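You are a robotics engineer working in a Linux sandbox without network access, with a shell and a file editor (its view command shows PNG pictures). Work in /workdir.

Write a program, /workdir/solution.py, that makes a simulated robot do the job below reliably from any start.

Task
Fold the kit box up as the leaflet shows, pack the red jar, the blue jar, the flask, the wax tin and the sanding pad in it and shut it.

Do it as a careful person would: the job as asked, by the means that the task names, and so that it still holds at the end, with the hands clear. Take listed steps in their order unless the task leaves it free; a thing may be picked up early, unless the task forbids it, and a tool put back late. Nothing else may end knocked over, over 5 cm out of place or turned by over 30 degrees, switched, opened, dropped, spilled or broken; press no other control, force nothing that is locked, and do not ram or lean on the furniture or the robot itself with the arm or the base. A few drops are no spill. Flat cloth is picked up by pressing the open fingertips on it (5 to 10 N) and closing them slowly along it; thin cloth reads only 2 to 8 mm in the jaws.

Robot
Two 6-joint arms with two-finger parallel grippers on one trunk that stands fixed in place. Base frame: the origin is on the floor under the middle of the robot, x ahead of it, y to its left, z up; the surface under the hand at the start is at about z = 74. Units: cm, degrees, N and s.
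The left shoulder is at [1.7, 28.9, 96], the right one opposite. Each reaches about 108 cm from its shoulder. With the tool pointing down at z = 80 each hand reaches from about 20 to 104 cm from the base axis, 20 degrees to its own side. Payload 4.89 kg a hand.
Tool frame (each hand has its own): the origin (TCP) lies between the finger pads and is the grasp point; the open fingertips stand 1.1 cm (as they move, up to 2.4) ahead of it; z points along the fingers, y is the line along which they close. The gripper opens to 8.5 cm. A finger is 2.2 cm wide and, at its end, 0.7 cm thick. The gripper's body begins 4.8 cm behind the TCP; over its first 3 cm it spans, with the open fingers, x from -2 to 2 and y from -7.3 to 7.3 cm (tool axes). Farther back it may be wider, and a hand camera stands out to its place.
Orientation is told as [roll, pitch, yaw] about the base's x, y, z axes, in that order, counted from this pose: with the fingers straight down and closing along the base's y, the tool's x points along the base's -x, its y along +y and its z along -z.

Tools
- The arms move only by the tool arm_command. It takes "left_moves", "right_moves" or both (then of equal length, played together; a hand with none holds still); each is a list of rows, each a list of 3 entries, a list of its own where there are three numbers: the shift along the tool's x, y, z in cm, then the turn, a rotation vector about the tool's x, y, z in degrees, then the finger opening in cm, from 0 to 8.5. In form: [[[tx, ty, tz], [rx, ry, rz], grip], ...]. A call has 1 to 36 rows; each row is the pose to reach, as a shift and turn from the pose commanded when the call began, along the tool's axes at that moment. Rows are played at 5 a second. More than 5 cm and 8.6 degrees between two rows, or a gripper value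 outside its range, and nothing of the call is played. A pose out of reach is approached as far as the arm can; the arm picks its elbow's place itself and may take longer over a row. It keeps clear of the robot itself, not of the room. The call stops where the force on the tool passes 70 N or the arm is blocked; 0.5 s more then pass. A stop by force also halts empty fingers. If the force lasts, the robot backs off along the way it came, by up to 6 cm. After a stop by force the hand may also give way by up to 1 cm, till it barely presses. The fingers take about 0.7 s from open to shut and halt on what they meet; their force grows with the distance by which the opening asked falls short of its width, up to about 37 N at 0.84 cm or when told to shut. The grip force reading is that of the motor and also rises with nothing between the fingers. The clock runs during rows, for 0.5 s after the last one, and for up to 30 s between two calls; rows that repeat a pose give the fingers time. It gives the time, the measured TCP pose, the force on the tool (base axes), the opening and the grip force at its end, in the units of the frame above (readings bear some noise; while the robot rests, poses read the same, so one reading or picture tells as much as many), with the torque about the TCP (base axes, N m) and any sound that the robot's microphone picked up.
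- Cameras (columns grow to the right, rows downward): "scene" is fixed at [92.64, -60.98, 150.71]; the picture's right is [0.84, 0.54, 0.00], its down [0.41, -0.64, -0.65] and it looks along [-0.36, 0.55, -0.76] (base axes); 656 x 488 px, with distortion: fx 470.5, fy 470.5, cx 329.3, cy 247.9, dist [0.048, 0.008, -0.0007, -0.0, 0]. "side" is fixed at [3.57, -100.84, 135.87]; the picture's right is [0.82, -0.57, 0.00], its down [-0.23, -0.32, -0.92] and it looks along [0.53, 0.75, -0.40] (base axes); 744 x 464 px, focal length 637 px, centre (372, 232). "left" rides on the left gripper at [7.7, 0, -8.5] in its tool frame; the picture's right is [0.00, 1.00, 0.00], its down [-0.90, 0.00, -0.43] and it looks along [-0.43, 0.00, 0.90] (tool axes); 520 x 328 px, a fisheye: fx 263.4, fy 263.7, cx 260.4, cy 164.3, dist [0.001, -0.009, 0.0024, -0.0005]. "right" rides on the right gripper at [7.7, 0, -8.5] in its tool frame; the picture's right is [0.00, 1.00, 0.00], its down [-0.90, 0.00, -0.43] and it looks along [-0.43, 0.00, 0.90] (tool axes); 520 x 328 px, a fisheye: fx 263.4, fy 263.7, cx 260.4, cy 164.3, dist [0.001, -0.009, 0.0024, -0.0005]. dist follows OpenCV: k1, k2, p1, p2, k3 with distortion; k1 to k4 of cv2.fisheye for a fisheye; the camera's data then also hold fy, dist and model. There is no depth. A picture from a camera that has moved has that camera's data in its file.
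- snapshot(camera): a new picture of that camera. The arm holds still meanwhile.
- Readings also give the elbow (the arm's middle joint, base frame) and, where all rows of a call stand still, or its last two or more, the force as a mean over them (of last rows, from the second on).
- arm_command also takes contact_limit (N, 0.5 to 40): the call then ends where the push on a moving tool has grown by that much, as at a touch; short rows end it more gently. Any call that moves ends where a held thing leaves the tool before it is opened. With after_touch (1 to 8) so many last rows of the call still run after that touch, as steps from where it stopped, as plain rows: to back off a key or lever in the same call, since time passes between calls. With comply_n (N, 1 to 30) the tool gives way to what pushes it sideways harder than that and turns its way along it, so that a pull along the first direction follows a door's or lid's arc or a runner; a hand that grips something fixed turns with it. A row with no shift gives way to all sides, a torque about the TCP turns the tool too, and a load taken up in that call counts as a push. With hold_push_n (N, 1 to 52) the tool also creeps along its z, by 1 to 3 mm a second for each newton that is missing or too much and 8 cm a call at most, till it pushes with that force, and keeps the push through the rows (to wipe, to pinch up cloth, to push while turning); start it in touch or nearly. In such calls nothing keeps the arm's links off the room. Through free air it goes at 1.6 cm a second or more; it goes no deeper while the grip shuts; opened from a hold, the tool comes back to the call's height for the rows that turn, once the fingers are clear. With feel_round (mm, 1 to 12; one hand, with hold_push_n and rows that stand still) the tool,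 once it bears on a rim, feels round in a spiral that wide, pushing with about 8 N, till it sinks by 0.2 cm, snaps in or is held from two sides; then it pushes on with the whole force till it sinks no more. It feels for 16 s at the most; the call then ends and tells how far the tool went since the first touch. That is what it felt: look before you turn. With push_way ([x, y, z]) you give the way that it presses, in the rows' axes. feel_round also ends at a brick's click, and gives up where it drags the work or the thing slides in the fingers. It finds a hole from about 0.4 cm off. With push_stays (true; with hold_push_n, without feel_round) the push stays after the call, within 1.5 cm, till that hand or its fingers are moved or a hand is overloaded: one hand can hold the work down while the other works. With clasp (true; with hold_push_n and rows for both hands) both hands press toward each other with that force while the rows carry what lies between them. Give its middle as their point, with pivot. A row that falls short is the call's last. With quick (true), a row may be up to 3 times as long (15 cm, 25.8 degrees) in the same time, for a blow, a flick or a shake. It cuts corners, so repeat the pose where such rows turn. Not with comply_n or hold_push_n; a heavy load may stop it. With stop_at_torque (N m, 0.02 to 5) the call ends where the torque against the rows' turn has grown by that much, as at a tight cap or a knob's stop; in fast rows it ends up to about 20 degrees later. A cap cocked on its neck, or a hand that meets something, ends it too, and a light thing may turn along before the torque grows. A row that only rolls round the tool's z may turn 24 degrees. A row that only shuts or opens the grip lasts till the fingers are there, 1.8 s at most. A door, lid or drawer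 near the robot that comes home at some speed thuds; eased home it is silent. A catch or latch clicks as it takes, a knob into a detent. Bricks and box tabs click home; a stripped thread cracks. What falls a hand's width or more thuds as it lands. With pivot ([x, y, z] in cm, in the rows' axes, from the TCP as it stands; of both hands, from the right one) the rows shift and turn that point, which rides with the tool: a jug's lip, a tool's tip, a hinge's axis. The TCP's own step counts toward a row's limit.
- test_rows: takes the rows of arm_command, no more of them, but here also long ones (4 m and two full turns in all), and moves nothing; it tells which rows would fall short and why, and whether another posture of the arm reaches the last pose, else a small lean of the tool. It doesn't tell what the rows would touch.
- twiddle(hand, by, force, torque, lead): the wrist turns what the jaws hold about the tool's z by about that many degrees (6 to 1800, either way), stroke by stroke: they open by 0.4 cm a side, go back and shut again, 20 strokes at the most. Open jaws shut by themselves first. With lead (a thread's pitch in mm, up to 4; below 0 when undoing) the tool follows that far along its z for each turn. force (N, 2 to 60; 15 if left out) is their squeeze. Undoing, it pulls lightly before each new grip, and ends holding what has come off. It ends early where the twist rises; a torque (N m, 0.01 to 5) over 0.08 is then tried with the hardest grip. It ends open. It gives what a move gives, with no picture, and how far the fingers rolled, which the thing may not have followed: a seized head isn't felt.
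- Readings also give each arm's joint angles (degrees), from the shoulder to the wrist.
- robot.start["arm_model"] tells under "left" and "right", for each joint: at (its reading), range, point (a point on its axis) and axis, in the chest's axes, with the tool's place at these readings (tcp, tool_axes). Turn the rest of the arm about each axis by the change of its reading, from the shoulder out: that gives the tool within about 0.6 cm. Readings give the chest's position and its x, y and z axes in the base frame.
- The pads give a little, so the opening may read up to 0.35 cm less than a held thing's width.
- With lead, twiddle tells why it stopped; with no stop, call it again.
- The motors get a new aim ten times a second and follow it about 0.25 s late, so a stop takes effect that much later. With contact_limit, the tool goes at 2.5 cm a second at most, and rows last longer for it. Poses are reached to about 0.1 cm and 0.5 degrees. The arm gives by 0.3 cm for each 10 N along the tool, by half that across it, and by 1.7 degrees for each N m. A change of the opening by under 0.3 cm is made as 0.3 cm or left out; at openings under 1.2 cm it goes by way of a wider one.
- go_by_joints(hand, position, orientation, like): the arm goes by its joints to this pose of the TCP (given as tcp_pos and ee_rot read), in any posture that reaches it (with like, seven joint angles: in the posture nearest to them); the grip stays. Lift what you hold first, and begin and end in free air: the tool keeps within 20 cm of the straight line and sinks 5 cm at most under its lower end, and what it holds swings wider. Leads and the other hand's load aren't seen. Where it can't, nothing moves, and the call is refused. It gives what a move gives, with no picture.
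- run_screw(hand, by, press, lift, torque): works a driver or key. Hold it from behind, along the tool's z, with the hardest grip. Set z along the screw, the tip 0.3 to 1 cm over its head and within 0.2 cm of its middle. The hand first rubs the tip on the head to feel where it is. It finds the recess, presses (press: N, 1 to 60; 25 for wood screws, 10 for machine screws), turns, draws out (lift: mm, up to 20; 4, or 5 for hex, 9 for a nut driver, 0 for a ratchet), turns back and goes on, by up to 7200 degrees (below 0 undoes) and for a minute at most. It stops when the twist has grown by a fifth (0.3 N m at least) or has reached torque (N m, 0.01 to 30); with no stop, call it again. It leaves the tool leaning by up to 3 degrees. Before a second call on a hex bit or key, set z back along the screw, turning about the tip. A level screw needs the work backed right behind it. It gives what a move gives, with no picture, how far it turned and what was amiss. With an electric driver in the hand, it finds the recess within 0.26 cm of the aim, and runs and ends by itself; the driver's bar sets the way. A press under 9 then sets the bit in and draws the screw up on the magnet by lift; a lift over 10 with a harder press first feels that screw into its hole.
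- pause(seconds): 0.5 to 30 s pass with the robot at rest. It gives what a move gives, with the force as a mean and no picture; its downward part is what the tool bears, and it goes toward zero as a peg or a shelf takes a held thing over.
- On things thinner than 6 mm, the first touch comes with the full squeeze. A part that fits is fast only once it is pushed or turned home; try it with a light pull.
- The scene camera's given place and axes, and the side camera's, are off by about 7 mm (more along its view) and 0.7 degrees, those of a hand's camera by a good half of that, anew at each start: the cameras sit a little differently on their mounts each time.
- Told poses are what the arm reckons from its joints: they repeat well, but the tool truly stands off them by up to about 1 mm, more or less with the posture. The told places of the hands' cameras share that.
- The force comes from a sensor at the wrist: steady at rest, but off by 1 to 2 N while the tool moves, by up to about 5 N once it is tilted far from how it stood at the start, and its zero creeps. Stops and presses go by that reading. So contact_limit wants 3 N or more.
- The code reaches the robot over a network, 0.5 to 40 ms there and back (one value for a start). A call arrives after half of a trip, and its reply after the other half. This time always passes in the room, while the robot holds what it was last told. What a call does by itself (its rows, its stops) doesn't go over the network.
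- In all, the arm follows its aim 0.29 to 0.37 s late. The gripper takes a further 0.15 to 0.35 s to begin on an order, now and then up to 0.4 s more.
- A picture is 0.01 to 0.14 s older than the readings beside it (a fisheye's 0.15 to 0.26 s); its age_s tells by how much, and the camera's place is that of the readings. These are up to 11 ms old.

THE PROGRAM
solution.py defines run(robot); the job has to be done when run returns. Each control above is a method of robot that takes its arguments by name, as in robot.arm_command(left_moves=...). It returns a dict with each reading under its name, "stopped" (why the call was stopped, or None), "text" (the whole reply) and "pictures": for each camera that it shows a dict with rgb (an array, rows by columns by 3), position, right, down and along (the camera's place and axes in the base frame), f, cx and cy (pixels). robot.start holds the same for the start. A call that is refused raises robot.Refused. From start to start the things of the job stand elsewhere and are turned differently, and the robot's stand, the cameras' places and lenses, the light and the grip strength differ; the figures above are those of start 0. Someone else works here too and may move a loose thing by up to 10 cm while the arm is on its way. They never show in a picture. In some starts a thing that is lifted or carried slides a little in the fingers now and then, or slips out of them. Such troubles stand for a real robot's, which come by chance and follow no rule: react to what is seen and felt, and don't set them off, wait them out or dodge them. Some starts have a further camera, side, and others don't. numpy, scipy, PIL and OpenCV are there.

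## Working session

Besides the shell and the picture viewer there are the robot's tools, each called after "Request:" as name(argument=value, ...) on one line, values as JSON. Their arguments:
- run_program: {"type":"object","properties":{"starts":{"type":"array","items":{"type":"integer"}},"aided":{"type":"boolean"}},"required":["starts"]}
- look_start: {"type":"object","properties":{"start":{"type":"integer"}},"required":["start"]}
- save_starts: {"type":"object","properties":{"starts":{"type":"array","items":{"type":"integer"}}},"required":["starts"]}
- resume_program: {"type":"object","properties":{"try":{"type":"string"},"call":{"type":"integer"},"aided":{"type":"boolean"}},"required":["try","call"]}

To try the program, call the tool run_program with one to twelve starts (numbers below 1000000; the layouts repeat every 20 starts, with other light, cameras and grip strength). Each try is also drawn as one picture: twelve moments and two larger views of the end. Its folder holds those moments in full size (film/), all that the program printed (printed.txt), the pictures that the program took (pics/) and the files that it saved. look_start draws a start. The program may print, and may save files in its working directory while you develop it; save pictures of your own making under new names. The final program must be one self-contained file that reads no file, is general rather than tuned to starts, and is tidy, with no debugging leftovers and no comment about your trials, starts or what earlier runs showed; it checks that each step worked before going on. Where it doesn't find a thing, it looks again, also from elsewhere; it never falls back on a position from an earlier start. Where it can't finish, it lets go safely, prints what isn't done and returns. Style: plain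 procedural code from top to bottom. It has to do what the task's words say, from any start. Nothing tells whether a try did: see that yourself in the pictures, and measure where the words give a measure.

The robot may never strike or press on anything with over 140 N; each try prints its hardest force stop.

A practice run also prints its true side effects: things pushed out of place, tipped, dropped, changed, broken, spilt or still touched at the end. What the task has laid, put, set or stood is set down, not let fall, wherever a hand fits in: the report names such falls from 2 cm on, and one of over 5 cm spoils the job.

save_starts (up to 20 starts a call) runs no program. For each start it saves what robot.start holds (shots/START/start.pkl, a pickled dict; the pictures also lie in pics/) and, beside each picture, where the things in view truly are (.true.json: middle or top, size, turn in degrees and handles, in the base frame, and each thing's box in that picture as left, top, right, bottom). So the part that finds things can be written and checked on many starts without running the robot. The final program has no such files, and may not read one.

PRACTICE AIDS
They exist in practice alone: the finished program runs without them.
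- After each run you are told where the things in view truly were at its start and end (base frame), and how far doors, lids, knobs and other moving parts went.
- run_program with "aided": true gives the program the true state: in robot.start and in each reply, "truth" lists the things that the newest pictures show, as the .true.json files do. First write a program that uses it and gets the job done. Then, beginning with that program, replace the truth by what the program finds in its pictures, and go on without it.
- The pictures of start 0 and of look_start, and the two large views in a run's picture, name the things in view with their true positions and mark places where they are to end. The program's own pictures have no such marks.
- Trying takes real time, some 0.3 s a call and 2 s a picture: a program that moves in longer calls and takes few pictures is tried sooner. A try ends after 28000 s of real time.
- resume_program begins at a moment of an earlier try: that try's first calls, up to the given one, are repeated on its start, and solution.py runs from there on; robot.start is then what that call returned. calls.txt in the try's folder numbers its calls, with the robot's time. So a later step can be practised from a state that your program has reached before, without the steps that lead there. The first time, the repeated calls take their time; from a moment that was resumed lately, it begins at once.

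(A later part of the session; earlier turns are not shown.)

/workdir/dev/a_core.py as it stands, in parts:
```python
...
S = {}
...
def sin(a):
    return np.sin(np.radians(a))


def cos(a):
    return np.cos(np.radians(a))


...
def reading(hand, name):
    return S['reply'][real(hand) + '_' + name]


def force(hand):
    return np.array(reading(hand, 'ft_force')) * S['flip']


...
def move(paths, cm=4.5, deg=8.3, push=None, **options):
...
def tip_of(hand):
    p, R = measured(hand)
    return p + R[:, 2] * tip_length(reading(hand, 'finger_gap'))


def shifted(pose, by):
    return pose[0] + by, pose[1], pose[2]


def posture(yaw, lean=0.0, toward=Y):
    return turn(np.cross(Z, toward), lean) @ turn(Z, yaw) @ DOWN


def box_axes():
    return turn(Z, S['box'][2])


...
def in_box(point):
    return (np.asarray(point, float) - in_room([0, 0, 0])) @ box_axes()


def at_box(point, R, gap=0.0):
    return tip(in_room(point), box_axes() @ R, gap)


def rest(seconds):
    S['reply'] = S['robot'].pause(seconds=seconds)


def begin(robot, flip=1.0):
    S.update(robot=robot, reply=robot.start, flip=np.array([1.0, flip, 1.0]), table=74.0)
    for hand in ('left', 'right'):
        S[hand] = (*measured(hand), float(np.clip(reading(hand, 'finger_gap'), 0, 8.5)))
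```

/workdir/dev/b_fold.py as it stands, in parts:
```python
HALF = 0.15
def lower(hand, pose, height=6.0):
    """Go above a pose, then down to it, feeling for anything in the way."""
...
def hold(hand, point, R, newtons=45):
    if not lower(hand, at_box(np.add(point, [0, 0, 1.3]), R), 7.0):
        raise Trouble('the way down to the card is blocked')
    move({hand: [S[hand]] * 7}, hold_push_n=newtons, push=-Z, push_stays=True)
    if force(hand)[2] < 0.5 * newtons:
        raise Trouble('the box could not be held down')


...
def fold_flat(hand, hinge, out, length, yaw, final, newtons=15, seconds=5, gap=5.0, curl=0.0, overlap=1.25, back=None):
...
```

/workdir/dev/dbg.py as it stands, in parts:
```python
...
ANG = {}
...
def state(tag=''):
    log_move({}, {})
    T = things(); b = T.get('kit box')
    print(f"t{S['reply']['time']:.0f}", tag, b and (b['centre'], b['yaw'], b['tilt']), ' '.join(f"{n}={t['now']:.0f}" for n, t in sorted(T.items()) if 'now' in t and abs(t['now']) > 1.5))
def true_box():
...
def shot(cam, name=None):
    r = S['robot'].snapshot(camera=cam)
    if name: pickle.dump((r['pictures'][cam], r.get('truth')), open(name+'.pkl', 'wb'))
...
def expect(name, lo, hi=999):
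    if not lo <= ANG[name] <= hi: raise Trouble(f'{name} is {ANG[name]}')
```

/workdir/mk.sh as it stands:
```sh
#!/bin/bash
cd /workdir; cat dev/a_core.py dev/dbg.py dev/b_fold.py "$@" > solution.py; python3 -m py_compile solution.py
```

```bash
cd /workdir && tail -1 runs/026_start15/calls.txt; cat > dev/e12.py <<'EOF'


def run(robot):
    begin(robot)
    S['box'] = true_box()
    state('start')
    move({'right': shifted(S['right'], Z * 10)})
    move({'left': at_box([0, 29, 10], posture(0, 5, -Y), 4), 'right': at_box([0, 2.5, 10], posture(0, 25, -Y))})
    S['box'] = true_box()
    hold('right', [0, 2.5, 0], posture(0, 25, -Y), 30)
    S['box'] = true_box()
    def pose(a, gap):
        R = posture(0, min(5 + a, 25), -Y)
        return at_box(np.array([0, 8.16 + 20.9 * cos(a), HALF + 20.9 * sin(a)]) - 1.3 * R[:, 2], R, gap)
    lower('left', pose(0, 3), 5)
    move({'left': pose(0, 0)})
    state(f'pinch {force("left")} {reading("left", "finger_gap")}')
    for a0, a1 in ((0, 10), (10, 20), (20, 35), (35, 50), (50, 70), (70, 88)):
        move({'left': [pose(a, 0) for a in np.linspace(a0, a1, 6)[1:]]})
        state(f'lift {a1} {force("left")} {reading("left", "finger_gap")} {reading("left", "moment")}')
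    rest(4)
    move({'left': [pose(a, 0) for a in np.linspace(88, 50, 8)[1:]]})
    state(f'back {force("left")}')
    move({'left': (*S['left'][:2], 5)})
    state('open')
    move({'left': shifted(S['left'], -S['left'][1][:, 2] * 6)})
    state('clear')
EOF
./mk.sh dev/e12.py
```

```text
152 337.5 s arm_command
```

Request:
resume_program(try="026_start15", call=152, aided=true)

```text
start 15: the program ran to its end; ended at 376 s after 18 calls; force stops 0; side effects: kitbox is still touched; picture: runs/027_start15/film.png
truly, at the start (base frame, cm): kit box middle [56.6, 5.5, 74.1], turned 8.0 degrees; red jar middle [78.9, -11.1, 75.5], turned -65.0 degrees; kit box inside top [56.6, 5.7, 74.3], turned 8.0 degrees; blue jar middle [43.4, -20.9, 75.5], turned 48.0 degrees; flask middle [54.0, -33.6, 75.1], turned -57.0 degrees; wax tin middle [74.2, 36.6, 75.0], turned 115.0 degrees; sanding pad middle [54.6, 47.4, 75.1], turned -166.0 degrees; kit box inner wall middle [59.0, -11.4, 74.1], turned to -0.0 degrees (shut 90.0, open 0.0); kit box wall top middle [58.6, -8.4, 74.1], turned to -0.0 degrees (shut 90.0, open 0.0); kit box lid middle [53.6, 26.6, 74.1], turned to 0.0 degrees (shut 90.0, open 0.0); kit box left front ear middle [45.9, -6.9, 74.1], turned to -0.0 degrees (shut 90.0, open 0.0); kit box back wall middle [55.1, 16.3, 74.1], turned to -0.0 degrees (shut 90.0, open 0.0); kit box front wall middle [58.2, -5.3, 74.1], turned to -0.0 degrees (shut 90.0, open 0.0); kit box left lid wing middle [42.3, 25.3, 74.1], turned to 0.0 degrees (shut 90.0, open 0.0); kit box left back ear middle [42.8, 14.4, 74.1], turned to 0.0 degrees (shut 90.0, open 0.0); kit box lid flap middle [52.2, 36.5, 74.1], turned to 0.0 degrees (shut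 90.0, open 0.0)
truly, at the end (base frame, cm): kit box middle [57.2, 5.7, 74.1], turned 7.0 degrees; red jar middle [78.9, -11.1, 75.5], turned -65.0 degrees; kit box inside top [57.2, 5.9, 74.3], turned 7.0 degrees; blue jar middle [43.4, -20.9, 75.5], turned 48.0 degrees; flask middle [54.0, -33.6, 75.1], turned -57.0 degrees; wax tin middle [74.2, 36.6, 75.0], turned 115.0 degrees; sanding pad middle [54.6, 47.4, 75.1], turned -166.0 degrees; kit box back wall middle [56.0, 16.1, 75.8], turned to 35.7 degrees (shut 90.0, open 0.0); kit box inner wall middle [58.1, -1.7, 76.9], turned to 85.2 degrees (shut 90.0, open 0.0); kit box right back ear middle [63.0, 14.5, 76.9], turned to 86.8 degrees (shut 90.0, open 0.0); kit box left back ear middle [49.6, 12.8, 76.9], turned to 87.1 degrees (shut 90.0, open 0.0); kit box right side middle [66.8, 6.9, 76.9], turned to 89.7 degrees (shut 90.0, open 0.0); kit box front wall middle [58.2, -2.4, 76.9], turned to 89.5 degrees (shut 90.0, open 0.0); kit box left side middle [47.7, 4.6, 76.9], turned to 89.9 degrees (shut 90.0, open 0.0); kit box wall top middle [58.2, -2.1, 79.6], turned to 94.1 degrees (shut 90.0, open 0.0); kit box left front ear middle [51.5, -2.9, 76.9], turned to 89.6 degrees (shut 90.0, open 0.0)
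truly, parts that move: kit box inner wall turns from 90 (shut) to 0 (open) degrees: -0 at the start, -0 to 85.2 on the way, 85.2 at the end; kit box wall top turns from 90 (shut) to 0 (open) degrees: -0 at the start, -0 to 94.1 on the way, 94.1 at the end; kit box lid turns from 90 (shut) to 0 (open) degrees: 0 at the start, 0 to 9 on the way, 1.7 at the end; kit box left front ear turns from 90 (shut) to 0 (open) degrees: -0 at the start, -0 to 89.6 on the way, 89.6 at the end; kit box back wall turns from 90 (shut) to 0 (open) degrees: -0 at the start, -0.1 to 84.1 on the way, 35.7 at the end; kit box front wall turns from 90 (shut) to 0 (open) degrees: -0 at the start, -0 to 89.5 on the way, 89.5 at the end; kit box left lid wing turns from 90 (shut) to 0 (open) degrees: 0 at the start, 0 to 163.6 on the way, 95.7 at the end; kit box left back ear turns from 90 (shut) to 0 (open) degrees: 0 at the start, 0 to 89.3 on the way, 87.1 at the end
t338 start ([57.2, 5.7, 74.2], 7.0, 0) Lbe=87 Lside=90 Lw=96 Rbe=87 Rside=90 Rw=95 flap=98
   t339 r tip [-0.06 15.46  8.04] err [-0.12 -0.04 -2.44] F [-0.4  0.   0.5] g 0.0 
t356 pinch [ 0.5 -4.7  0. ] 0.28 ([57.2, 5.7, 74.1], 7.0, 0) Lbe=87 Lside=90 Rbe=87 Rside=90 flap=94 front=90 inner=85
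t358 lift 10 [ 1.7 -3.3 -1.6] 0.28 [-0.04, 0.27, 0.05] ([57.2, 5.7, 74.1], 7.0, 0) Lbe=87 Lside=90 Rbe=87 Rside=90 back=7 flap=93 front=90 inner=85 lid=4
t360 lift 20 [ 1.1 -3.3 -2.4] 0.28 [-0.04, 0.42, 0.12] ([57.2, 5.7, 74.1], 7.0, 0) Lbe=87 Lside=90 Rbe=87 Rside=90 back=14 flap=92 front=90 inner=85 lid=9
t361 lift 35 [ 1.9 -2.8 -4.2] 0.28 [-0.06, -0.4, -0.25] ([57.2, 5.7, 74.1], 7.0, 0) Lbe=87 Lside=90 Rbe=87 Rside=90 back=28 flap=77 front=90 inner=85 lid=9
t363 lift 50 [ 0.7 -2.3 -5. ] 0.28 [-0.07, -0.55, -0.27] ([57.2, 5.7, 74.1], 7.0, 0) Lbe=87 Lside=90 Rbe=87 Rside=90 back=43 flap=62 front=90 inner=85 lid=9
t365 lift 70 [ 4.1 -0.1 -5. ] 0.28 [-0.1, 0.46, 0.17] ([57.2, 5.7, 74.1], 7.0, 0) Lbe=88 Lside=90 Rbe=88 Rside=90 back=64 flap=43 front=90 inner=85 top=94
t366 lift 88 [ 2.6  0.7 -6.5] 0.28 [-0.05, 0.44, 0.21] ([57.2, 5.7, 74.1], 7.0, 0) Lbe=89 Lside=90 Rbe=89 Rside=90 back=84 flap=25 front=90 inner=85 top=94
t373 back [ 2.  -4.4 -4.6] ([57.2, 5.7, 74.1], 7.0, 0) Lbe=87 Lside=90 Rbe=87 Rside=90 back=49 flap=64 front=90 inner=85 lid=2
t374 open ([57.2, 5.7, 74.1], 7.0, 0) Lbe=87 Lside=90 Rbe=87 Rside=90 back=36 flap=64 front=90 inner=85 top=94
t376 clear ([57.2, 5.7, 74.1], 7.0, 0) Lbe=87 Lfe=90 Lside=90 Rbe=87 Rside=90 back=36 front=90 inner=85 top=94
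```

```bash
cd /workdir && grep -n . runs/027_start15/calls.txt | sed -n '153,162p'; cat > dev/e12.py <<'EOF'


def lid_pose(wall, lid, along, lean):
    bend = np.array([0, 8.16 + 5.49 * cos(wall), HALF + 5.49 * sin(wall)])
    a = wall + lid
    face = np.array([0, sin(a), -cos(a)])
    R = posture(0, lean, Y)
    side = abs(face @ R[:, 1])
    return at_box(bend + along * np.array([0, cos(a), sin(a)]) + face * (HALF + 0.9 * side), R)


def run(robot):
    begin(robot)
    S['box'] = true_box()
    state('start')
    def pose(a, gap):
        R = posture(0, 5 + 0.8 * a, -Y)
        return at_box(np.array([0, 8.16 + 21.0 * cos(a), HALF + 21.0 * sin(a)]) - 1.3 * R[:, 2], R, gap)
    move({'left': [pose(a, 0) for a in np.linspace(0, 42, 12)[1:]]})
    state(f'lift {force("left")} {reading("left", "finger_gap")} {reading("left", "moment")}')
    rest(3)
    move({'left': [pose(a, 0) for a in np.linspace(42, 16, 6)[1:]]})
    state(f'back {force("left")}')
    move({'left': (*S['left'][:2], 6)})
    state('open')
    move({'left': shifted(S['left'], Z * 8)})
    state('clear')
    R = posture(0, 50, Y)
    move({'left': [at_box([0, 34, 13], posture(0, 20, Y)), at_box([0, 34, 3], R), at_box([0, 28, 1.5], R)]})
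    state('behind')
    for part in ((12, 20, 30, 40), (50, 60, 70, 80, 91)):
        move({'left': [lid_pose(a, 0, 13.3, 50) for a in part]}, cm=1.5)
        state(f'push {a if 0 else part[-1]} {force("left")}')
    rest(4)
    move({'left': [lid_pose(a, 0, 13.3, 50) for a in (80, 70, 60, 50, 40, 30)]}, cm=1.5)
    state('set')
    move({'right': shifted(S['right'], Z * 12)})
    hold('right', [0, -8.3, 5.6], posture(0, 25, -Y), 25)
    state('front held')
    move({'left': [lid_pose(a, 0, 12, 50) for a in (40, 50, 60, 70, 80, 90)]}, cm=1.5)
    for a in (15, 30, 45, 55, 62, 68, 74, 80, 85, 90):
        move({'left': lid_pose(90, a, 11, 50 - a / 3)}, cm=1.0)
        state(f'close {a} {force("left")}')
        if np.linalg.norm(force('left')) > 25: break
    rest(4)
    state(f'held {force("left")}')
    move({'left': shifted(S['left'], Z * 8)}, cm=1)
    state('released')
    shot('scene')
EOF
./mk.sh dev/e12.py
```

```text
153:153 338.8 s arm_command
154:154 343.1 s arm_command
155:155 344.0 s arm_command
156:156 347.5 s arm_command
157:157 349.6 s arm_command
158:158 352.1 s arm_command
159:159 354.8 s arm_command
160:160 356.3 s arm_command
161:161 358.0 s arm_command
162:162 359.7 s arm_command
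```

Request:
resume_program(try="027_start15", call=160, aided=true)

```text
start 15: the program ran to its end; ended at 416 s after 26 calls; force stops 0; side effects: kitbox front is still touched; kitbox roll is still touched; kitbox lid is still touched; picture: runs/028_start15/film.png
truly, at the start (base frame, cm): kit box middle [56.6, 5.5, 74.1], turned 8.0 degrees; red jar middle [78.9, -11.1, 75.5], turned -65.0 degrees; kit box inside top [56.6, 5.7, 74.3], turned 8.0 degrees; blue jar middle [43.4, -20.9, 75.5], turned 48.0 degrees; flask middle [54.0, -33.6, 75.1], turned -57.0 degrees; wax tin middle [74.2, 36.6, 75.0], turned 115.0 degrees; sanding pad middle [54.6, 47.4, 75.1], turned -166.0 degrees; kit box inner wall middle [59.0, -11.4, 74.1], turned to -0.0 degrees (shut 90.0, open 0.0); kit box wall top middle [58.6, -8.4, 74.1], turned to -0.0 degrees (shut 90.0, open 0.0); kit box lid middle [53.6, 26.6, 74.1], turned to 0.0 degrees (shut 90.0, open 0.0); kit box left front ear middle [45.9, -6.9, 74.1], turned to -0.0 degrees (shut 90.0, open 0.0); kit box back wall middle [55.1, 16.3, 74.1], turned to -0.0 degrees (shut 90.0, open 0.0); kit box front wall middle [58.2, -5.3, 74.1], turned to -0.0 degrees (shut 90.0, open 0.0); kit box left lid wing middle [42.3, 25.3, 74.1], turned to 0.0 degrees (shut 90.0, open 0.0); kit box left back ear middle [42.8, 14.4, 74.1], turned to 0.0 degrees (shut 90.0, open 0.0); kit box lid flap middle [52.2, 36.5, 74.1], turned to 0.0 degrees (shut 90.0, open 0.0)
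truly, at the end (base frame, cm): kit box middle [57.3, 5.7, 74.1], turned 7.0 degrees; red jar middle [78.9, -11.1, 75.5], turned -65.0 degrees; kit box inside top [57.3, 5.9, 74.3], turned 7.0 degrees; blue jar middle [43.4, -20.9, 75.5], turned 48.0 degrees; flask middle [54.0, -33.6, 75.1], turned -57.0 degrees; wax tin middle [74.2, 36.6, 75.0], turned 115.0 degrees; sanding pad middle [54.6, 47.4, 75.1], turned -166.0 degrees; kit box wall top middle [58.2, -2.0, 79.6], turned to 94.8 degrees (shut 90.0, open 0.0); kit box lid flap middle [57.7, 1.9, 87.8], turned to 94.6 degrees (shut 90.0, open 0.0); kit box front wall middle [58.3, -2.4, 76.9], turned to 89.6 degrees (shut 90.0, open 0.0); kit box inner wall middle [58.2, -1.7, 76.9], turned to 84.5 degrees (shut 90.0, open 0.0); kit box lid middle [56.9, 8.9, 84.7], turned to 57.2 degrees (shut 90.0, open 0.0); kit box left lid wing middle [48.2, 6.2, 83.3], turned to 95.6 degrees (shut 90.0, open 0.0); kit box right lid wing middle [66.0, 8.4, 83.3], turned to 94.9 degrees (shut 90.0, open 0.0); kit box right side middle [66.9, 6.9, 76.9], turned to 89.8 degrees (shut 90.0, open 0.0); kit box left side middle [47.7, 4.6, 76.9], turned to 89.9 degrees (shut 90.0, open 0.0)
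truly, parts that move: kit box inner wall turns from 90 (shut) to 0 (open) degrees: -0 at the start, -0 to 85.2 on the way, 84.5 at the end; kit box wall top turns from 90 (shut) to 0 (open) degrees: -0 at the start, -0 to 94.8 on the way, 94.8 at the end; kit box lid turns from 90 (shut) to 0 (open) degrees: 0 at the start, -0.7 to 71.8 on the way, 57.2 at the end; kit box left front ear turns from 90 (shut) to 0 (open) degrees: -0 at the start, -0 to -0 on the way, -0 at the end; kit box back wall turns from 90 (shut) to 0 (open) degrees: -0 at the start, -0.1 to 90.5 on the way, 81.5 at the end; kit box front wall turns from 90 (shut) to 0 (open) degrees: -0 at the start, -0 to 89.8 on the way, 89.6 at the end; kit box left lid wing turns from 90 (shut) to 0 (open) degrees: 0 at the start, 0 to 95.7 on the way, 95.6 at the end; kit box left back ear turns from 90 (shut) to 0 (open) degrees: 0 at the start, 0 to 89.2 on the way, 87.1 at the end
, 0.21, 0.28] ([57.2, 5.8, 74.1], 7.0, 0) Lbe=87 Lside=90 Rbe=87 Rside=90 back=36 flap=84 front=90 inner=85 lid=9 top=94
t364 back [-0.9 -5.9 -1.5] ([57.3, 5.8, 74.1], 7.0, 0) Lbe=87 Lside=90 Rbe=87 Rside=90 back=16 flap=91 front=90 inner=85 top=94
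t367 open ([57.3, 5.8, 74.1], 7.0, 0) Lbe=87 Lside=90 Rbe=87 Rside=90 back=12 flap=91 front=90 inner=85 top=94
t368 clear ([57.3, 5.8, 74.1], 7.0, 0) Lbe=87 Lside=90 Rbe=87 Rside=90 back=12 flap=91 front=90 inner=85 top=94
t371 behind ([57.3, 5.8, 74.1], 7.0, 0) Lbe=87 Lside=90 Rbe=87 Rside=90 back=12 flap=91 front=90 inner=85 top=94
t374 push 40 [ 2.1  1.6 -2. ] ([57.3, 5.8, 74.1], 7.0, 0) Lbe=87 Lside=90 Rbe=87 Rside=90 back=35 flap=91 front=90 inner=85 lid=9 top=94
t377 push 91 [ 1.4  1.9 -0.8] ([57.3, 5.8, 74.1], 7.0, 0) Lbe=89 Lside=90 Rbe=89 Rside=90 back=83 flap=91 front=90 inner=85 lid=10 top=94
t386 set ([57.3, 5.8, 74.1], 7.0, 0) Lbe=87 Lside=90 Rbe=87 Rside=90 back=36 flap=91 front=90 inner=85 top=94
   t387 r tip [ 0.07  2.59 11.  ] err [-0.03  0.1  -1.29] F [-1.1 -0.8  1. ] g 0.0 
t394 front held ([57.2, 5.8, 74.1], 7.0, 0) Lside=90 Lw=96 Rside=90 Rw=95 back=36 flap=91 front=90 inner=85 top=94
t400 close 15 [1.8 2.4 0.4] ([57.2, 5.8, 74.2], 7.0, 0) Lside=90 Lw=96 Rside=90 Rw=95 back=90 flap=91 front=90 inner=85 lid=13 top=94
t402 close 30 [1.2 2.2 0.5] ([57.3, 5.8, 74.2], 7.0, 0) Lside=90 Lw=96 Rside=90 Rw=95 back=90 flap=91 front=90 inner=85 lid=28 top=94
t403 close 45 [1.  2.6 0.4] ([57.3, 5.8, 74.2], 7.0, 0) Lside=90 Lw=96 Rside=90 Rw=95 back=90 flap=91 front=90 inner=85 lid=44 top=94
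t404 close 55 [1.  1.9 0.4] ([57.3, 5.8, 74.2], 7.0, 0) Lside=90 Lw=96 Rside=90 Rw=95 back=90 flap=91 front=90 inner=85 lid=54 top=94
t406 close 62 [1.1 1.7 0.4] ([57.3, 5.8, 74.2], 7.0, 0) Lside=90 Lw=96 Rside=90 Rw=95 back=90 flap=91 front=90 inner=85 lid=61 top=94
t407 close 68 [1.6 2.4 3. ] ([57.3, 5.8, 74.2], 7.0, 0) Lside=90 Lw=96 Rside=90 Rw=95 back=90 flap=93 front=90 inner=85 lid=67 top=94
t408 close 74 [-2.1  5.   5.4] ([57.3, 5.8, 74.2], 7.0, 0) Lside=90 Lw=96 Rside=90 Rw=95 back=90 flap=94 front=90 inner=85 lid=72 top=94
t409 close 80 [-6.8 13.  27.6] ([57.3, 5.8, 74.1], 7.0, 0) Lside=90 Lw=96 Rside=90 Rw=95 back=90 flap=94 front=90 inner=85 lid=72 top=94
t413 held [-6.9 12.7 27.5] ([57.3, 5.7, 74.1], 7.0, 0) Lside=90 Lw=96 Rside=90 Rw=95 back=90 flap=94 front=90 inner=84 lid=72 top=95
t416 released ([57.3, 5.7, 74.1], 7.0, 0) Lside=90 Lw=96 Rside=90 Rw=95 back=82 flap=95 front=90 inner=84 lid=57 top=95
```

```bash
cd /workdir && tail -2 runs/028_start15/calls.txt; python3 - <<'EOF'
s=open('dev/e12.py').read()
s=s[:s.index('def run')]+'''def run(robot):
    begin(robot)
    S['box'] = true_box()
    state('start')
    move({'left': lid_pose(82, 55, 11, 25)})
    move({'left': lid_pose(85, 64, 11, 25)})
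    state(f'near {force("left")}')
    move({'right': shifted(S['right'], Z * 3)})
    move({'right': at_box([0, -9.5, 6.6], posture(0, 25, -Y))})
    move({'right': at_box([0, -7.8, 6.5], posture(0, 25, -Y))}, cm=0.5)
    state(f'horn {force("right")}')
    for a in (68, 72, 76, 80, 84, 87, 90, 92):
        move({'left': lid_pose(90, a, 11, 25)}, cm=1.0)
        state(f'close {a} {force("left")} {force("right")}')
        if a == 76:
            move({'right': at_box([0, -9.5, 4], posture(0, 25, -Y))}, cm=0.5) if 0 else move({'right': [at_box([0, -9.6, 6.5], posture(0, 25, -Y)), at_box([0, -9.4, 3.5], posture(0, 25, -Y))]}, cm=1)
        if np.linalg.norm(force('left')) > 35: break
    rest(4)
    state(f'held {force("left")}')
    move({'left': shifted(S['left'], Z * 8)}, cm=1)
    state('released')
    move({'right': shifted(S['right'], Z * 8 - Y * 8)}, cm=1)
    move({'left': shifted(S['left'], Z * 12 + Y * 25)})
    rest(10)
    state('rested')
    shot('scene')
'''
open('dev/e13.py','w').write(s)
EOF
./mk.sh dev/e13.py
```

```text
185 415.7 s arm_command
186 415.7 s snapshot
```

Request:
resume_program(try="028_start15", call=185, aided=true)

```text
start 15: the program ran to its end; ended at 454 s after 20 calls; force stops 0; side effects: none; picture: runs/029_start15/film.png
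truly, at the start (base frame, cm): kit box middle [56.6, 5.5, 74.1], turned 8.0 degrees; red jar middle [78.9, -11.1, 75.5], turned -65.0 degrees; kit box inside top [56.6, 5.7, 74.3], turned 8.0 degrees; blue jar middle [43.4, -20.9, 75.5], turned 48.0 degrees; flask middle [54.0, -33.6, 75.1], turned -57.0 degrees; wax tin middle [74.2, 36.6, 75.0], turned 115.0 degrees; sanding pad middle [54.6, 47.4, 75.1], turned -166.0 degrees; kit box inner wall middle [59.0, -11.4, 74.1], turned to -0.0 degrees (shut 90.0, open 0.0); kit box wall top middle [58.6, -8.4, 74.1], turned to -0.0 degrees (shut 90.0, open 0.0); kit box lid middle [53.6, 26.6, 74.1], turned to 0.0 degrees (shut 90.0, open 0.0); kit box left front ear middle [45.9, -6.9, 74.1], turned to -0.0 degrees (shut 90.0, open 0.0); kit box back wall middle [55.1, 16.3, 74.1], turned to -0.0 degrees (shut 90.0, open 0.0); kit box front wall middle [58.2, -5.3, 74.1], turned to -0.0 degrees (shut 90.0, open 0.0); kit box left lid wing middle [42.3, 25.3, 74.1], turned to 0.0 degrees (shut 90.0, open 0.0); kit box left back ear middle [42.8, 14.4, 74.1], turned to 0.0 degrees (shut 90.0, open 0.0); kit box lid flap middle [52.2, 36.5, 74.1], turned to 0.0 degrees (shut 90.0, open 0.0)
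truly, at the end (base frame, cm): kit box middle [57.3, 5.6, 74.1], turned 7.0 degrees; red jar middle [78.9, -11.1, 75.5], turned -65.0 degrees; kit box inside top [57.3, 5.8, 74.3], turned 7.0 degrees; blue jar middle [43.4, -20.9, 75.5], turned 48.0 degrees; flask middle [54.0, -33.6, 75.1], turned -57.0 degrees; wax tin middle [74.2, 36.6, 75.0], turned 115.0 degrees; sanding pad middle [54.6, 47.4, 75.1], turned -166.0 degrees; kit box wall top middle [58.2, -2.2, 79.6], turned to 94.7 degrees (shut 90.0, open 0.0); kit box front wall middle [58.3, -2.5, 76.9], turned to 89.5 degrees (shut 90.0, open 0.0); kit box inner wall middle [58.2, -1.8, 76.9], turned to 84.5 degrees (shut 90.0, open 0.0); kit box lid flap middle [56.7, 10.8, 92.2], turned to 97.2 degrees (shut 90.0, open 0.0); kit box lid middle [56.2, 15.0, 85.8], turned to 54.5 degrees (shut 90.0, open 0.0); kit box left side middle [47.7, 4.5, 76.9], turned to 89.9 degrees (shut 90.0, open 0.0); kit box right lid wing middle [65.5, 13.9, 85.6], turned to 94.3 degrees (shut 90.0, open 0.0); kit box right side middle [66.9, 6.7, 76.9], turned to 89.8 degrees (shut 90.0, open 0.0); kit box left lid wing middle [47.5, 11.8, 85.6], turned to 95.1 degrees (shut 90.0, open 0.0)
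truly, parts that move: kit box inner wall turns from 90 (shut) to 0 (open) degrees: -0 at the start, -0 to 85.2 on the way, 84.5 at the end; kit box wall top turns from 90 (shut) to 0 (open) degrees: -0 at the start, -0 to 94.8 on the way, 94.7 at the end; kit box lid turns from 90 (shut) to 0 (open) degrees: 0 at the start, -0.7 to 90.2 on the way, 54.5 at the end; kit box left front ear turns from 90 (shut) to 0 (open) degrees: -0 at the start, -0 to 89.6 on the way, 89.6 at the end; kit box back wall turns from 90 (shut) to 0 (open) degrees: -0 at the start, -0 to 90.5 on the way, 90.4 at the end; kit box front wall turns from 90 (shut) to 0 (open) degrees: -0 at the start, -0 to 89.8 on the way, 89.5 at the end; kit box left lid wing turns from 90 (shut) to 0 (open) degrees: 0 at the start, 0 to 95.6 on the way, 95.1 at the end; kit box left back ear turns from 90 (shut) to 0 (open) degrees: 0 at the start, 0 to 89.2 on the way, 87.1 at the end
t416 start ([57.3, 5.7, 74.1], 7.0, 0) Lfe=90 Lw=96 Rside=90 Rw=95 flap=95 front=90 inner=84 lid=57 top=95
t418 near [0.5 0.8 0.3] ([57.3, 5.7, 74.1], 7.0, 0) Lfe=90 Lw=95 Rw=94 back=85 flap=95 front=90 inner=84 lid=64 top=95
   t419 r tip [-0.06 -8.28  7.43] err [-0.09  0.06 -1.08] F [-0.8 -1.2  1.1] g 0.0 
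t421 horn [-0.8 -1.3  0.5] ([57.3, 5.7, 74.1], 7.0, 0) Lfe=90 Lw=95 Rw=94 back=85 flap=95 front=90 inner=84 lid=64 top=95
t423 close 68 [0.8 0.4 0.4] [-1.1 -1.7  0.9] ([57.3, 5.7, 74.1], 7.0, 0) Lfe=90 Lw=95 Rw=94 back=90 flap=100 front=90 inner=84 lid=67 top=95
t424 close 72 [0.8 1.1 0.9] [-0.9 -1.3  0.8] ([57.3, 5.7, 74.2], 7.0, 0) Lfe=90 Lw=95 Rw=94 back=90 flap=99 front=90 inner=84 lid=71 top=95
t425 close 76 [1.2 0.7 1.5] [-1.1 -1.6  0.4] ([57.3, 5.7, 74.1], 7.0, 0) Lfe=90 Lw=95 Rw=94 back=90 flap=99 front=90 inner=84 lid=75 top=95
t428 close 80 [0.2 0.5 0.8] [-1.1 -1.1  1.6] ([57.3, 5.6, 74.1], 7.0, 0) Lfe=90 Lw=95 Rw=94 back=90 flap=98 front=90 inner=84 lid=78 top=95
t429 close 84 [1.3 0.9 1.3] [-1.  -1.1  1.4] ([57.3, 5.6, 74.1], 7.0, 0) Lfe=90 Lside=90 Lw=95 Rw=94 flap=97 front=90 inner=84 lid=82 top=95
t430 close 87 [0.5 0.3 0.9] [-1.  -0.9  1.4] ([57.3, 5.6, 74.1], 7.0, 0) Lfe=90 Lside=90 Lw=95 Rw=94 flap=97 front=90 inner=84 lid=85 top=95
t430 close 90 [0.9 0.  1.8] [-1.  -1.   1.2] ([57.3, 5.6, 74.1], 7.0, 0) Lfe=90 Lside=90 Lw=95 Rw=94 flap=97 front=90 inner=84 lid=88 top=95
t431 close 92 [ 1.1 -0.1  0.9] [-1.2 -1.1  1.5] ([57.3, 5.6, 74.1], 7.0, 0) Lfe=90 Lside=90 Lw=95 Rw=94 flap=97 front=90 inner=84 lid=90 top=95
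t436 held [0.5 0.2 0.8] ([57.3, 5.6, 74.1], 7.0, 0) Lfe=90 Lside=90 Lw=95 Rw=94 flap=97 front=90 inner=84 lid=90 top=95
t438 released ([57.3, 5.6, 74.2], 7.0, 0) Lfe=90 Lw=95 Rside=90 Rw=94 flap=97 front=90 inner=84 lid=62 top=95
t454 rested ([57.3, 5.6, 74.1], 7.0, 0) Lfe=90 Lside=90 Rside=90 Rw=94 flap=97 front=90 inner=84 lid=54 top=95
```

```bash
cd /workdir && tail -8 runs/029_start15/calls.txt; python3 - <<'EOF'
s=open('dev/e12.py').read()
s=s[:s.index('def run')]+'''def run(robot):
    begin(robot)
    S['box'] = true_box()
    state('start')
    move({'right': shifted(S['right'], Z * 8 - Y * 12)})
    move({'left': at_box([0, -6.2, 5.95], posture(0, 10, Y))}, cm=1.0)
    state(f'front {force("left")}')
    for n in (8, 20, 45):
        move({'left': [S['left']] * 7}, hold_push_n=n, push=-Z)
        state(f'press {n} F {force("left")} tip {in_box(tip_of("left"))}')
    rest(20)
    move({'left': shifted(S['left'], Z * 12)}, cm=1)
    state('released')
    rest(5)
    state('released')
'''
open('dev/e13.py','w').write(s)
EOF
./mk.sh dev/e13.py
```

```text
198 430.4 s arm_command
199 431.4 s arm_command
200 435.9 s pause
201 438.2 s arm_command
202 441.3 s arm_command
203 443.4 s arm_command
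204 454.0 s pause
205 454.0 s snapshot
```

Request:
resume_program(try="029_start15", call=200, aided=true)

```text
start 15: the program ran to its end; ended at 475 s after 8 calls; force stops 0; side effects: none; picture: runs/030_start15/film.png
truly, at the start (base frame, cm): kit box middle [56.6, 5.5, 74.1], turned 8.0 degrees; red jar middle [78.9, -11.1, 75.5], turned -65.0 degrees; kit box inside top [56.6, 5.7, 74.3], turned 8.0 degrees; blue jar middle [43.4, -20.9, 75.5], turned 48.0 degrees; flask middle [54.0, -33.6, 75.1], turned -57.0 degrees; wax tin middle [74.2, 36.6, 75.0], turned 115.0 degrees; sanding pad middle [54.6, 47.4, 75.1], turned -166.0 degrees; kit box inner wall middle [59.0, -11.4, 74.1], turned to -0.0 degrees (shut 90.0, open 0.0); kit box wall top middle [58.6, -8.4, 74.1], turned to -0.0 degrees (shut 90.0, open 0.0); kit box lid middle [53.6, 26.6, 74.1], turned to 0.0 degrees (shut 90.0, open 0.0); kit box left front ear middle [45.9, -6.9, 74.1], turned to -0.0 degrees (shut 90.0, open 0.0); kit box back wall middle [55.1, 16.3, 74.1], turned to -0.0 degrees (shut 90.0, open 0.0); kit box front wall middle [58.2, -5.3, 74.1], turned to -0.0 degrees (shut 90.0, open 0.0); kit box left lid wing middle [42.3, 25.3, 74.1], turned to 0.0 degrees (shut 90.0, open 0.0); kit box left back ear middle [42.8, 14.4, 74.1], turned to 0.0 degrees (shut 90.0, open 0.0); kit box lid flap middle [52.2, 36.5, 74.1], turned to 0.0 degrees (shut 90.0, open 0.0)
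truly, at the end (base frame, cm): kit box middle [57.3, 5.6, 74.1], turned 7.0 degrees; red jar middle [78.9, -11.1, 75.5], turned -65.0 degrees; kit box inside top [57.3, 5.8, 74.3], turned 7.0 degrees; blue jar middle [43.4, -20.9, 75.5], turned 48.0 degrees; flask middle [54.0, -33.6, 75.1], turned -57.0 degrees; wax tin middle [74.2, 36.6, 75.0], turned 115.0 degrees; sanding pad middle [54.6, 47.4, 75.1], turned -166.0 degrees; kit box lid flap middle [56.7, 11.1, 92.3], turned to 97.4 degrees (shut 90.0, open 0.0); kit box wall top middle [58.3, -2.2, 79.6], turned to 94.7 degrees (shut 90.0, open 0.0); kit box inner wall middle [58.2, -1.8, 76.9], turned to 84.5 degrees (shut 90.0, open 0.0); kit box front wall middle [58.3, -2.5, 76.9], turned to 89.5 degrees (shut 90.0, open 0.0); kit box lid middle [56.2, 15.2, 85.8], turned to 55.0 degrees (shut 90.0, open 0.0); kit box left lid wing middle [47.5, 12.1, 85.6], turned to 95.6 degrees (shut 90.0, open 0.0); kit box right lid wing middle [65.4, 14.1, 85.6], turned to 94.9 degrees (shut 90.0, open 0.0); kit box left side middle [47.8, 4.5, 76.9], turned to 89.9 degrees (shut 90.0, open 0.0); kit box right side middle [66.9, 6.7, 76.9], turned to 89.8 degrees (shut 90.0, open 0.0)
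truly, parts that move: kit box inner wall turns from 90 (shut) to 0 (open) degrees: -0 at the start, -0 to 84.5 on the way, 84.5 at the end; kit box wall top turns from 90 (shut) to 0 (open) degrees: -0 at the start, -0 to 94.8 on the way, 94.7 at the end; kit box lid turns from 90 (shut) to 0 (open) degrees: 0 at the start, 0 to 92.4 on the way, 55 at the end; kit box left front ear turns from 90 (shut) to 0 (open) degrees: -0 at the start, -0 to -0 on the way, -0 at the end; kit box back wall turns from 90 (shut) to 0 (open) degrees: -0 at the start, -0 to 90.7 on the way, 50.1 at the end; kit box front wall turns from 90 (shut) to 0 (open) degrees: -0 at the start, -0 to 89.7 on the way, 89.5 at the end; kit box left lid wing turns from 90 (shut) to 0 (open) degrees: 0 at the start, 0 to 95.8 on the way, 95.6 at the end; kit box left back ear turns from 90 (shut) to 0 (open) degrees: 0 at the start, 0 to 96.3 on the way, 87.3 at the end
t436 start ([57.3, 5.6, 74.1], 7.0, 0) Lbe=90 Lside=90 Lw=95 back=90 flap=97 front=90 inner=84 lid=90 top=95
t439 front [0.5 0.9 0.4] ([57.3, 5.6, 74.2], 7.0, 0) Lbe=90 Lside=90 Lw=95 back=90 flap=97 front=90 inner=84 lid=89 top=95
t441 press 8 F [-0.6  0.6  7.4] tip [ 0.03 -6.2   5.13] ([57.3, 5.6, 74.1], 7.0, 0) Lbe=90 Lside=90 Lw=95 back=90 flap=97 front=90 inner=84 lid=92 top=95
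t443 press 20 F [-3.7  2.3 20.2] tip [ 0.03 -6.19  5.08] ([57.3, 5.6, 74.1], 7.0, 0) Lbe=90 Lside=90 Lw=95 back=90 flap=98 front=90 inner=84 lid=92 top=95
t445 press 45 F [-9.4  5.7 44.5] tip [ 0.04 -6.21  5.03] ([57.3, 5.6, 74.1], 7.0, 0) Lbe=96 Lside=90 Lw=95 back=91 flap=99 front=90 inner=84 lid=92 top=95
   t469 l tip [-0.02 -6.3  15.06] err [-0.32  0.06 -0.64] F [ 0.4  0.  -0.6] g 0.0 
t469 released ([57.3, 5.6, 74.1], 7.0, 0) Lbe=87 Lside=90 Lw=96 back=50 flap=97 front=90 inner=84 lid=55 top=95
t475 released ([57.3, 5.6, 74.1], 7.0, 0) Lbe=87 Lside=90 Lw=96 back=50 flap=97 front=90 inner=84 lid=55 top=95
```

```bash
cd /workdir
sed -n '119,128p' runs/026_start15/calls.txt; python3 - <<'EOF'
s=open('dev/e12.py').read()
s=s[:s.index('def run')]+'''def run(robot):
    begin(robot)
    S['box'] = true_box()
    state('start')
    move({'left': at_box([0, 28, 10], posture(-90), 5)})
    for sx in (-1, 1):
        S['box'] = true_box()
        move({'left': at_box([sx * 10, 28, 10], posture(-90), 5)})
        fold_flat('left', X * 9.22 * sx + Y * 23, X * sx, 4.25, -90, 168, seconds=4)
        move({'left': at_box([sx * 10, 28, 10], posture(-90), 5)})
    S['box'] = true_box()
    fold_flat('left', Y * 28.96, Y, 4.6, 0, 110, gap=4.0, seconds=1)
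    expect('flap', 40)
    move({'right': shifted(S['right'], Z * 10)})
    move({'left': at_box([0, 33, 8], posture(0, 25, Y), 4), 'right': at_box([0, 2.5, 10], posture(0, 25, -Y))})
    S['box'] = true_box()
    hold('right', [0, 2.5, 0], posture(0, 25, -Y), 30)
    S['box'] = true_box()
    def pose(a, gap, out=1.6):
        R = posture(0, min(a - 25, 25), -Y)
        return at_box(np.array([0, 8.16 + 21.0 * cos(a), HALF + 21.0 * sin(a)]) - out * R[:, 2], R, gap)
    move({'left': [pose(0, 3.5, 7), pose(0, 3.5)]}, cm=1.5)
    move({'left': pose(0, 0)})
    state(f'pinch {force("left")} {reading("left", "finger_gap")}')
    move({'left': [pose(a, 0) for a in np.linspace(0, 55, 14)[1:]]})
    state(f'lift {force("left")}')
    rest(2)
    move({'left': [pose(a, 0) for a in np.linspace(55, 20, 6)[1:]]})
    move({'left': [pose(20, 5), pose(20, 5, 7)]})
    state('clear')
    R = posture(0, 50, Y)
    move({'left': [at_box([0, 36, 15], posture(0, 20, Y)), at_box([0, 35, 4], R), at_box([0, 28, 2.5], R)]})
    move({'left': [lid_pose(a, 0, 13.3, 50) for a in (15, 30, 40, 50, 60, 70, 80, 93)]}, cm=1.5)
    rest(4)
    state('up')
    move({'left': [lid_pose(a, 0, 13.3, 50) for a in (80, 70, 60, 50, 40, 30)]}, cm=1.5)
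    state('set')
    move({'right': shifted(S['right'], Z * 12)})
    move({'right': at_box([0, -12, 14], posture(0, 25, -Y))})
    state('free')
    print(ANG)
'''
open('dev/e13.py','w').write(s)
EOF
./mk.sh dev/e13.py
```

```text
119 254.1 s arm_command
120 258.3 s arm_command
121 259.8 s arm_command
122 263.3 s arm_command
123 265.4 s arm_command
124 267.9 s arm_command
125 269.0 s arm_command
126 270.7 s arm_command
127 271.8 s arm_command
128 273.1 s arm_command
```

Request:
resume_program(try="026_start15", call=124, aided=true)

```text
start 15: the program ran to its end; ended at 378 s after 46 calls; force stops 0; side effects: none; picture: runs/031_start15/film.png
truly, at the start (base frame, cm): kit box middle [56.6, 5.5, 74.1], turned 8.0 degrees; red jar middle [78.9, -11.1, 75.5], turned -65.0 degrees; kit box inside top [56.6, 5.7, 74.3], turned 8.0 degrees; blue jar middle [43.4, -20.9, 75.5], turned 48.0 degrees; flask middle [54.0, -33.6, 75.1], turned -57.0 degrees; wax tin middle [74.2, 36.6, 75.0], turned 115.0 degrees; sanding pad middle [54.6, 47.4, 75.1], turned -166.0 degrees; kit box inner wall middle [59.0, -11.4, 74.1], turned to -0.0 degrees (shut 90.0, open 0.0); kit box wall top middle [58.6, -8.4, 74.1], turned to -0.0 degrees (shut 90.0, open 0.0); kit box lid middle [53.6, 26.6, 74.1], turned to 0.0 degrees (shut 90.0, open 0.0); kit box left front ear middle [45.9, -6.9, 74.1], turned to -0.0 degrees (shut 90.0, open 0.0); kit box back wall middle [55.1, 16.3, 74.1], turned to -0.0 degrees (shut 90.0, open 0.0); kit box front wall middle [58.2, -5.3, 74.1], turned to -0.0 degrees (shut 90.0, open 0.0); kit box left lid wing middle [42.3, 25.3, 74.1], turned to 0.0 degrees (shut 90.0, open 0.0); kit box left back ear middle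 [42.8, 14.4, 74.1], turned to 0.0 degrees (shut 90.0, open 0.0); kit box lid flap middle [52.2, 36.5, 74.1], turned to 0.0 degrees (shut 90.0, open 0.0)
truly, at the end (base frame, cm): kit box middle [57.3, 5.7, 74.1], turned 6.0 degrees; red jar middle [78.9, -11.1, 75.5], turned -65.0 degrees; kit box inside top [57.3, 5.8, 74.3], turned 6.0 degrees; blue jar middle [43.4, -20.9, 75.5], turned 48.0 degrees; flask middle [54.0, -33.6, 75.1], turned -57.0 degrees; wax tin middle [74.2, 36.6, 75.0], turned 115.0 degrees; sanding pad middle [54.6, 47.4, 75.1], turned -166.0 degrees; kit box lid flap middle [54.5, 30.2, 88.9], turned to 56.5 degrees (shut 90.0, open 0.0); kit box lid middle [55.2, 24.2, 82.1], turned to -0.0 degrees (shut 90.0, open 0.0); kit box wall top middle [58.2, -2.1, 79.6], turned to 94.1 degrees (shut 90.0, open 0.0); kit box left lid wing middle [46.3, 22.2, 84.0], turned to 93.0 degrees (shut 90.0, open 0.0); kit box right lid wing middle [64.3, 24.3, 84.0], turned to 92.9 degrees (shut 90.0, open 0.0); kit box front wall middle [58.2, -2.5, 76.9], turned to 89.5 degrees (shut 90.0, open 0.0); kit box inner wall middle [58.1, -1.7, 76.9], turned to 85.2 degrees (shut 90.0, open 0.0); kit box left front ear middle [51.5, -2.9, 76.9], turned to 89.6 degrees (shut 90.0, open 0.0); kit box back wall middle [56.1, 16.0, 75.8], turned to 36.9 degrees (shut 90.0, open 0.0)
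truly, parts that move: kit box inner wall turns from 90 (shut) to 0 (open) degrees: -0 at the start, -0 to 85.2 on the way, 85.2 at the end; kit box wall top turns from 90 (shut) to 0 (open) degrees: -0 at the start, -0 to 94.1 on the way, 94.1 at the end; kit box lid turns from 90 (shut) to 0 (open) degrees: 0 at the start, -0.3 to 9.5 on the way, -0 at the end; kit box left front ear turns from 90 (shut) to 0 (open) degrees: -0 at the start, -0 to 89.6 on the way, 89.6 at the end; kit box back wall turns from 90 (shut) to 0 (open) degrees: -0 at the start, -0.1 to 85.5 on the way, 36.9 at the end; kit box front wall turns from 90 (shut) to 0 (open) degrees: -0 at the start, -0 to 89.5 on the way, 89.5 at the end; kit box left lid wing turns from 90 (shut) to 0 (open) degrees: 0 at the start, 0 to 161 on the way, 93 at the end; kit box left back ear turns from 90 (shut) to 0 (open) degrees: 0 at the start, 0 to 89.3 on the way, 87.1 at the end
t268 start ([57.0, 5.6, 74.2], 7.0, 0) Lbe=87 Lside=90 Rbe=87 Rside=90
t279   catch 3.60 push 15.5 [-16.7   0.6   7.7] ([57.2, 5.7, 74.2], 6.0, 0) Lbe=87 Lside=90 Rbe=87 Rside=90
t288 over 168 F [ 0.4 -1.6  4.4] ([57.2, 5.7, 74.2], 6.0, 0) Lbe=87 Lside=90 Lw=161 Rbe=87 Rside=90
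t291   set ([57.2, 5.7, 74.2], 6.0, 0) Lbe=87 Lside=90 Lw=93 Rbe=87 Rside=90
t302   catch 3.60 push 19.5 [18.9  4.1  0.1] ([57.3, 5.7, 74.2], 7.0, 0) Lbe=87 Lside=90 Lw=93 Rbe=87 Rside=90 Rw=2
t312 over 168 F [0.1 0.4 3.9] ([57.3, 5.7, 74.2], 7.0, 0) Lbe=87 Lside=90 Lw=93 Rbe=87 Rside=90 Rw=161
t315   set ([57.3, 5.7, 74.2], 7.0, 0) Lbe=87 Lside=90 Lw=93 Rbe=87 Rside=90 Rw=93
t326   catch 3.95 push 14.8 [-1.9 15.   2.9] ([57.3, 5.7, 74.2], 7.0, 0) Lbe=87 Lside=90 Lw=93 Rbe=87 Rside=90 Rw=93
t331 over 110 F [-0.8  2.1  2.9] ([57.3, 5.7, 74.2], 7.0, 0) Lbe=87 Lside=90 Lw=93 Rbe=87 Rside=90 Rw=93 flap=106
t333   set ([57.3, 5.7, 74.2], 7.0, 0) Lbe=87 Lside=90 Lw=93 Rbe=87 Rside=90 Rw=93 flap=56
   t335 r tip [-0.26 15.39  8.07] err [ 0.01 -0.02 -2.41] F [ 0.4 -0.5  0.5] g 0.0 
t349 pinch [ 1.8 -3.8  2.5] 0.28 ([57.2, 5.7, 74.1], 7.0, 0) Lbe=87 Lside=90 Rbe=87 Rside=90 flap=64 front=90 inner=85 top=94
t352 lift [-2.7 -2.7 -4.5] ([57.3, 5.7, 74.1], 7.0, 0) Lbe=87 Lside=90 Rbe=87 Rside=90 back=48 flap=58 front=90 inner=85 top=94
t359 clear ([57.3, 5.8, 74.1], 7.0, 0) Lbe=87 Lside=90 Rbe=87 Rside=90 back=18 flap=56 front=90 inner=85 top=94
t371 up ([57.3, 5.7, 74.1], 7.0, 0) Lbe=89 Lside=90 Rbe=89 Rside=90 back=86 flap=56 front=90 inner=85 lid=9
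t375 set ([57.3, 5.7, 74.1], 7.0, 0) Lbe=87 Lside=90 Rbe=87 Rside=90 back=37 flap=56 front=90 inner=85
   t377 r tip [ 0.02  2.57 11.08] err [-0.27  0.04 -0.3 ] F [-0.8 -1.1  0.5] g 0.0 
t378 free ([57.3, 5.7, 74.1], 6.0, 0) Lfe=90 Lw=93 Rw=93 back=37 flap=56 front=90 inner=85 top=94
{'back': 36.9, 'lid': -0.0, 'Lbe': 87.1, 'Rbe': 86.8, 'flap': 56.5, 'Lw': 93.0, 'Rw': 92.9, 'Lside': 89.9, 'Rside': 89.7, 'top': 94.1, 'inner': 85.2, 'front': 89.5, 'Lfe': 89.6}
```

```bash
cd /workdir && tail -1 runs/031_start15/calls.txt; python3 - <<'EOF'
s=open('dev/e12.py').read()
s=s[:s.index('def run')]+'''def cup(lid, rear, front):
    """Jaws over the lid's front fold; rear and front are (along the lid, above it) places of the fingertips."""
    u, n = np.array([0, -sin(lid), cos(lid)]), np.array([0, cos(lid), sin(lid)])
    a, b = (np.array([0, 8.16, 5.64]) + s * u + h * n for s, h in (rear, front))
    R = posture(0, np.degrees(np.arctan2(b[2] - a[2], a[1] - b[1])), Y)
    return at_box((a + b) / 2 + X * 3.0, R, min(8.5, np.linalg.norm(b - a)))


def on_flap(flap, r):
    return 15.31 + r * cos(flap) + HALF * sin(flap), -r * sin(flap) + HALF * cos(flap)


def run(robot):
    begin(robot)
    S['box'] = true_box()
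    state('start')
    hold('right', [-4.5, -8.3, 5.6], posture(0, 35, -Y), 25)
    S['box'] = true_box()
    state('front held')
    off = box_axes() @ X * 3.0
    move({'left': [shifted(lid_pose(a, 0, 12, 50), off) for a in (30, 40, 50, 60, 70, 80, 90)]}, cm=2)
    move({'left': [shifted(lid_pose(90, a, 12, 50), off) for a in (10, 20, 30, 40)]}, cm=2)
    state(f'close {force("left")}')
    steps = [(42, (11.3, 0.2), (19.7, 0.2)), (44, (11.2, 0.2), (19.3, -2.2)), (46, (11.6, 0.2), (18.7, -4.5)),
             (48, (11.5, 0.2), on_flap(62, 5.0)), (50, (11.3, 0.2), on_flap(72, 5.0)), (52, (11, 0.2), on_flap(84, 4.9)), (55, (10.5, 0.2), on_flap(96, 4.6)),
             (62, (10, 0.2), on_flap(104, 4.0)), (68, (10, 0.2), on_flap(107, 3.5)), (72, (10, 0.2), on_flap(107, 3.2)), (76, (10, 0.2), on_flap(104, 2.9)),
             (79, (10, 0.2), (15.9, -1.8)), (82, (10, 0.2), (16.2, 0.8)), (87, (10, 0.2), (16.2, 1.0)), (93, (10, 0.2), (16.2, 1.0))]
    for s in steps:
        move({'left': cup(*s)}, cm=1.0)
        state(f'cup {s[0]} {force("left")} {force("right")}')
        if np.linalg.norm(force('left')) > 30: break
    rest(3)
    move({'left': shifted(S['left'], Z * 8)}, cm=1)
    state('released')
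    move({'right': shifted(S['right'], Z * 8 - Y * 8)}, cm=1)
    rest(20)
    state('rested')
    print(ANG)
'''
open('dev/e14.py','w').write(s)
EOF
./mk.sh dev/e14.py
```

```text
170 378.1 s arm_command
```

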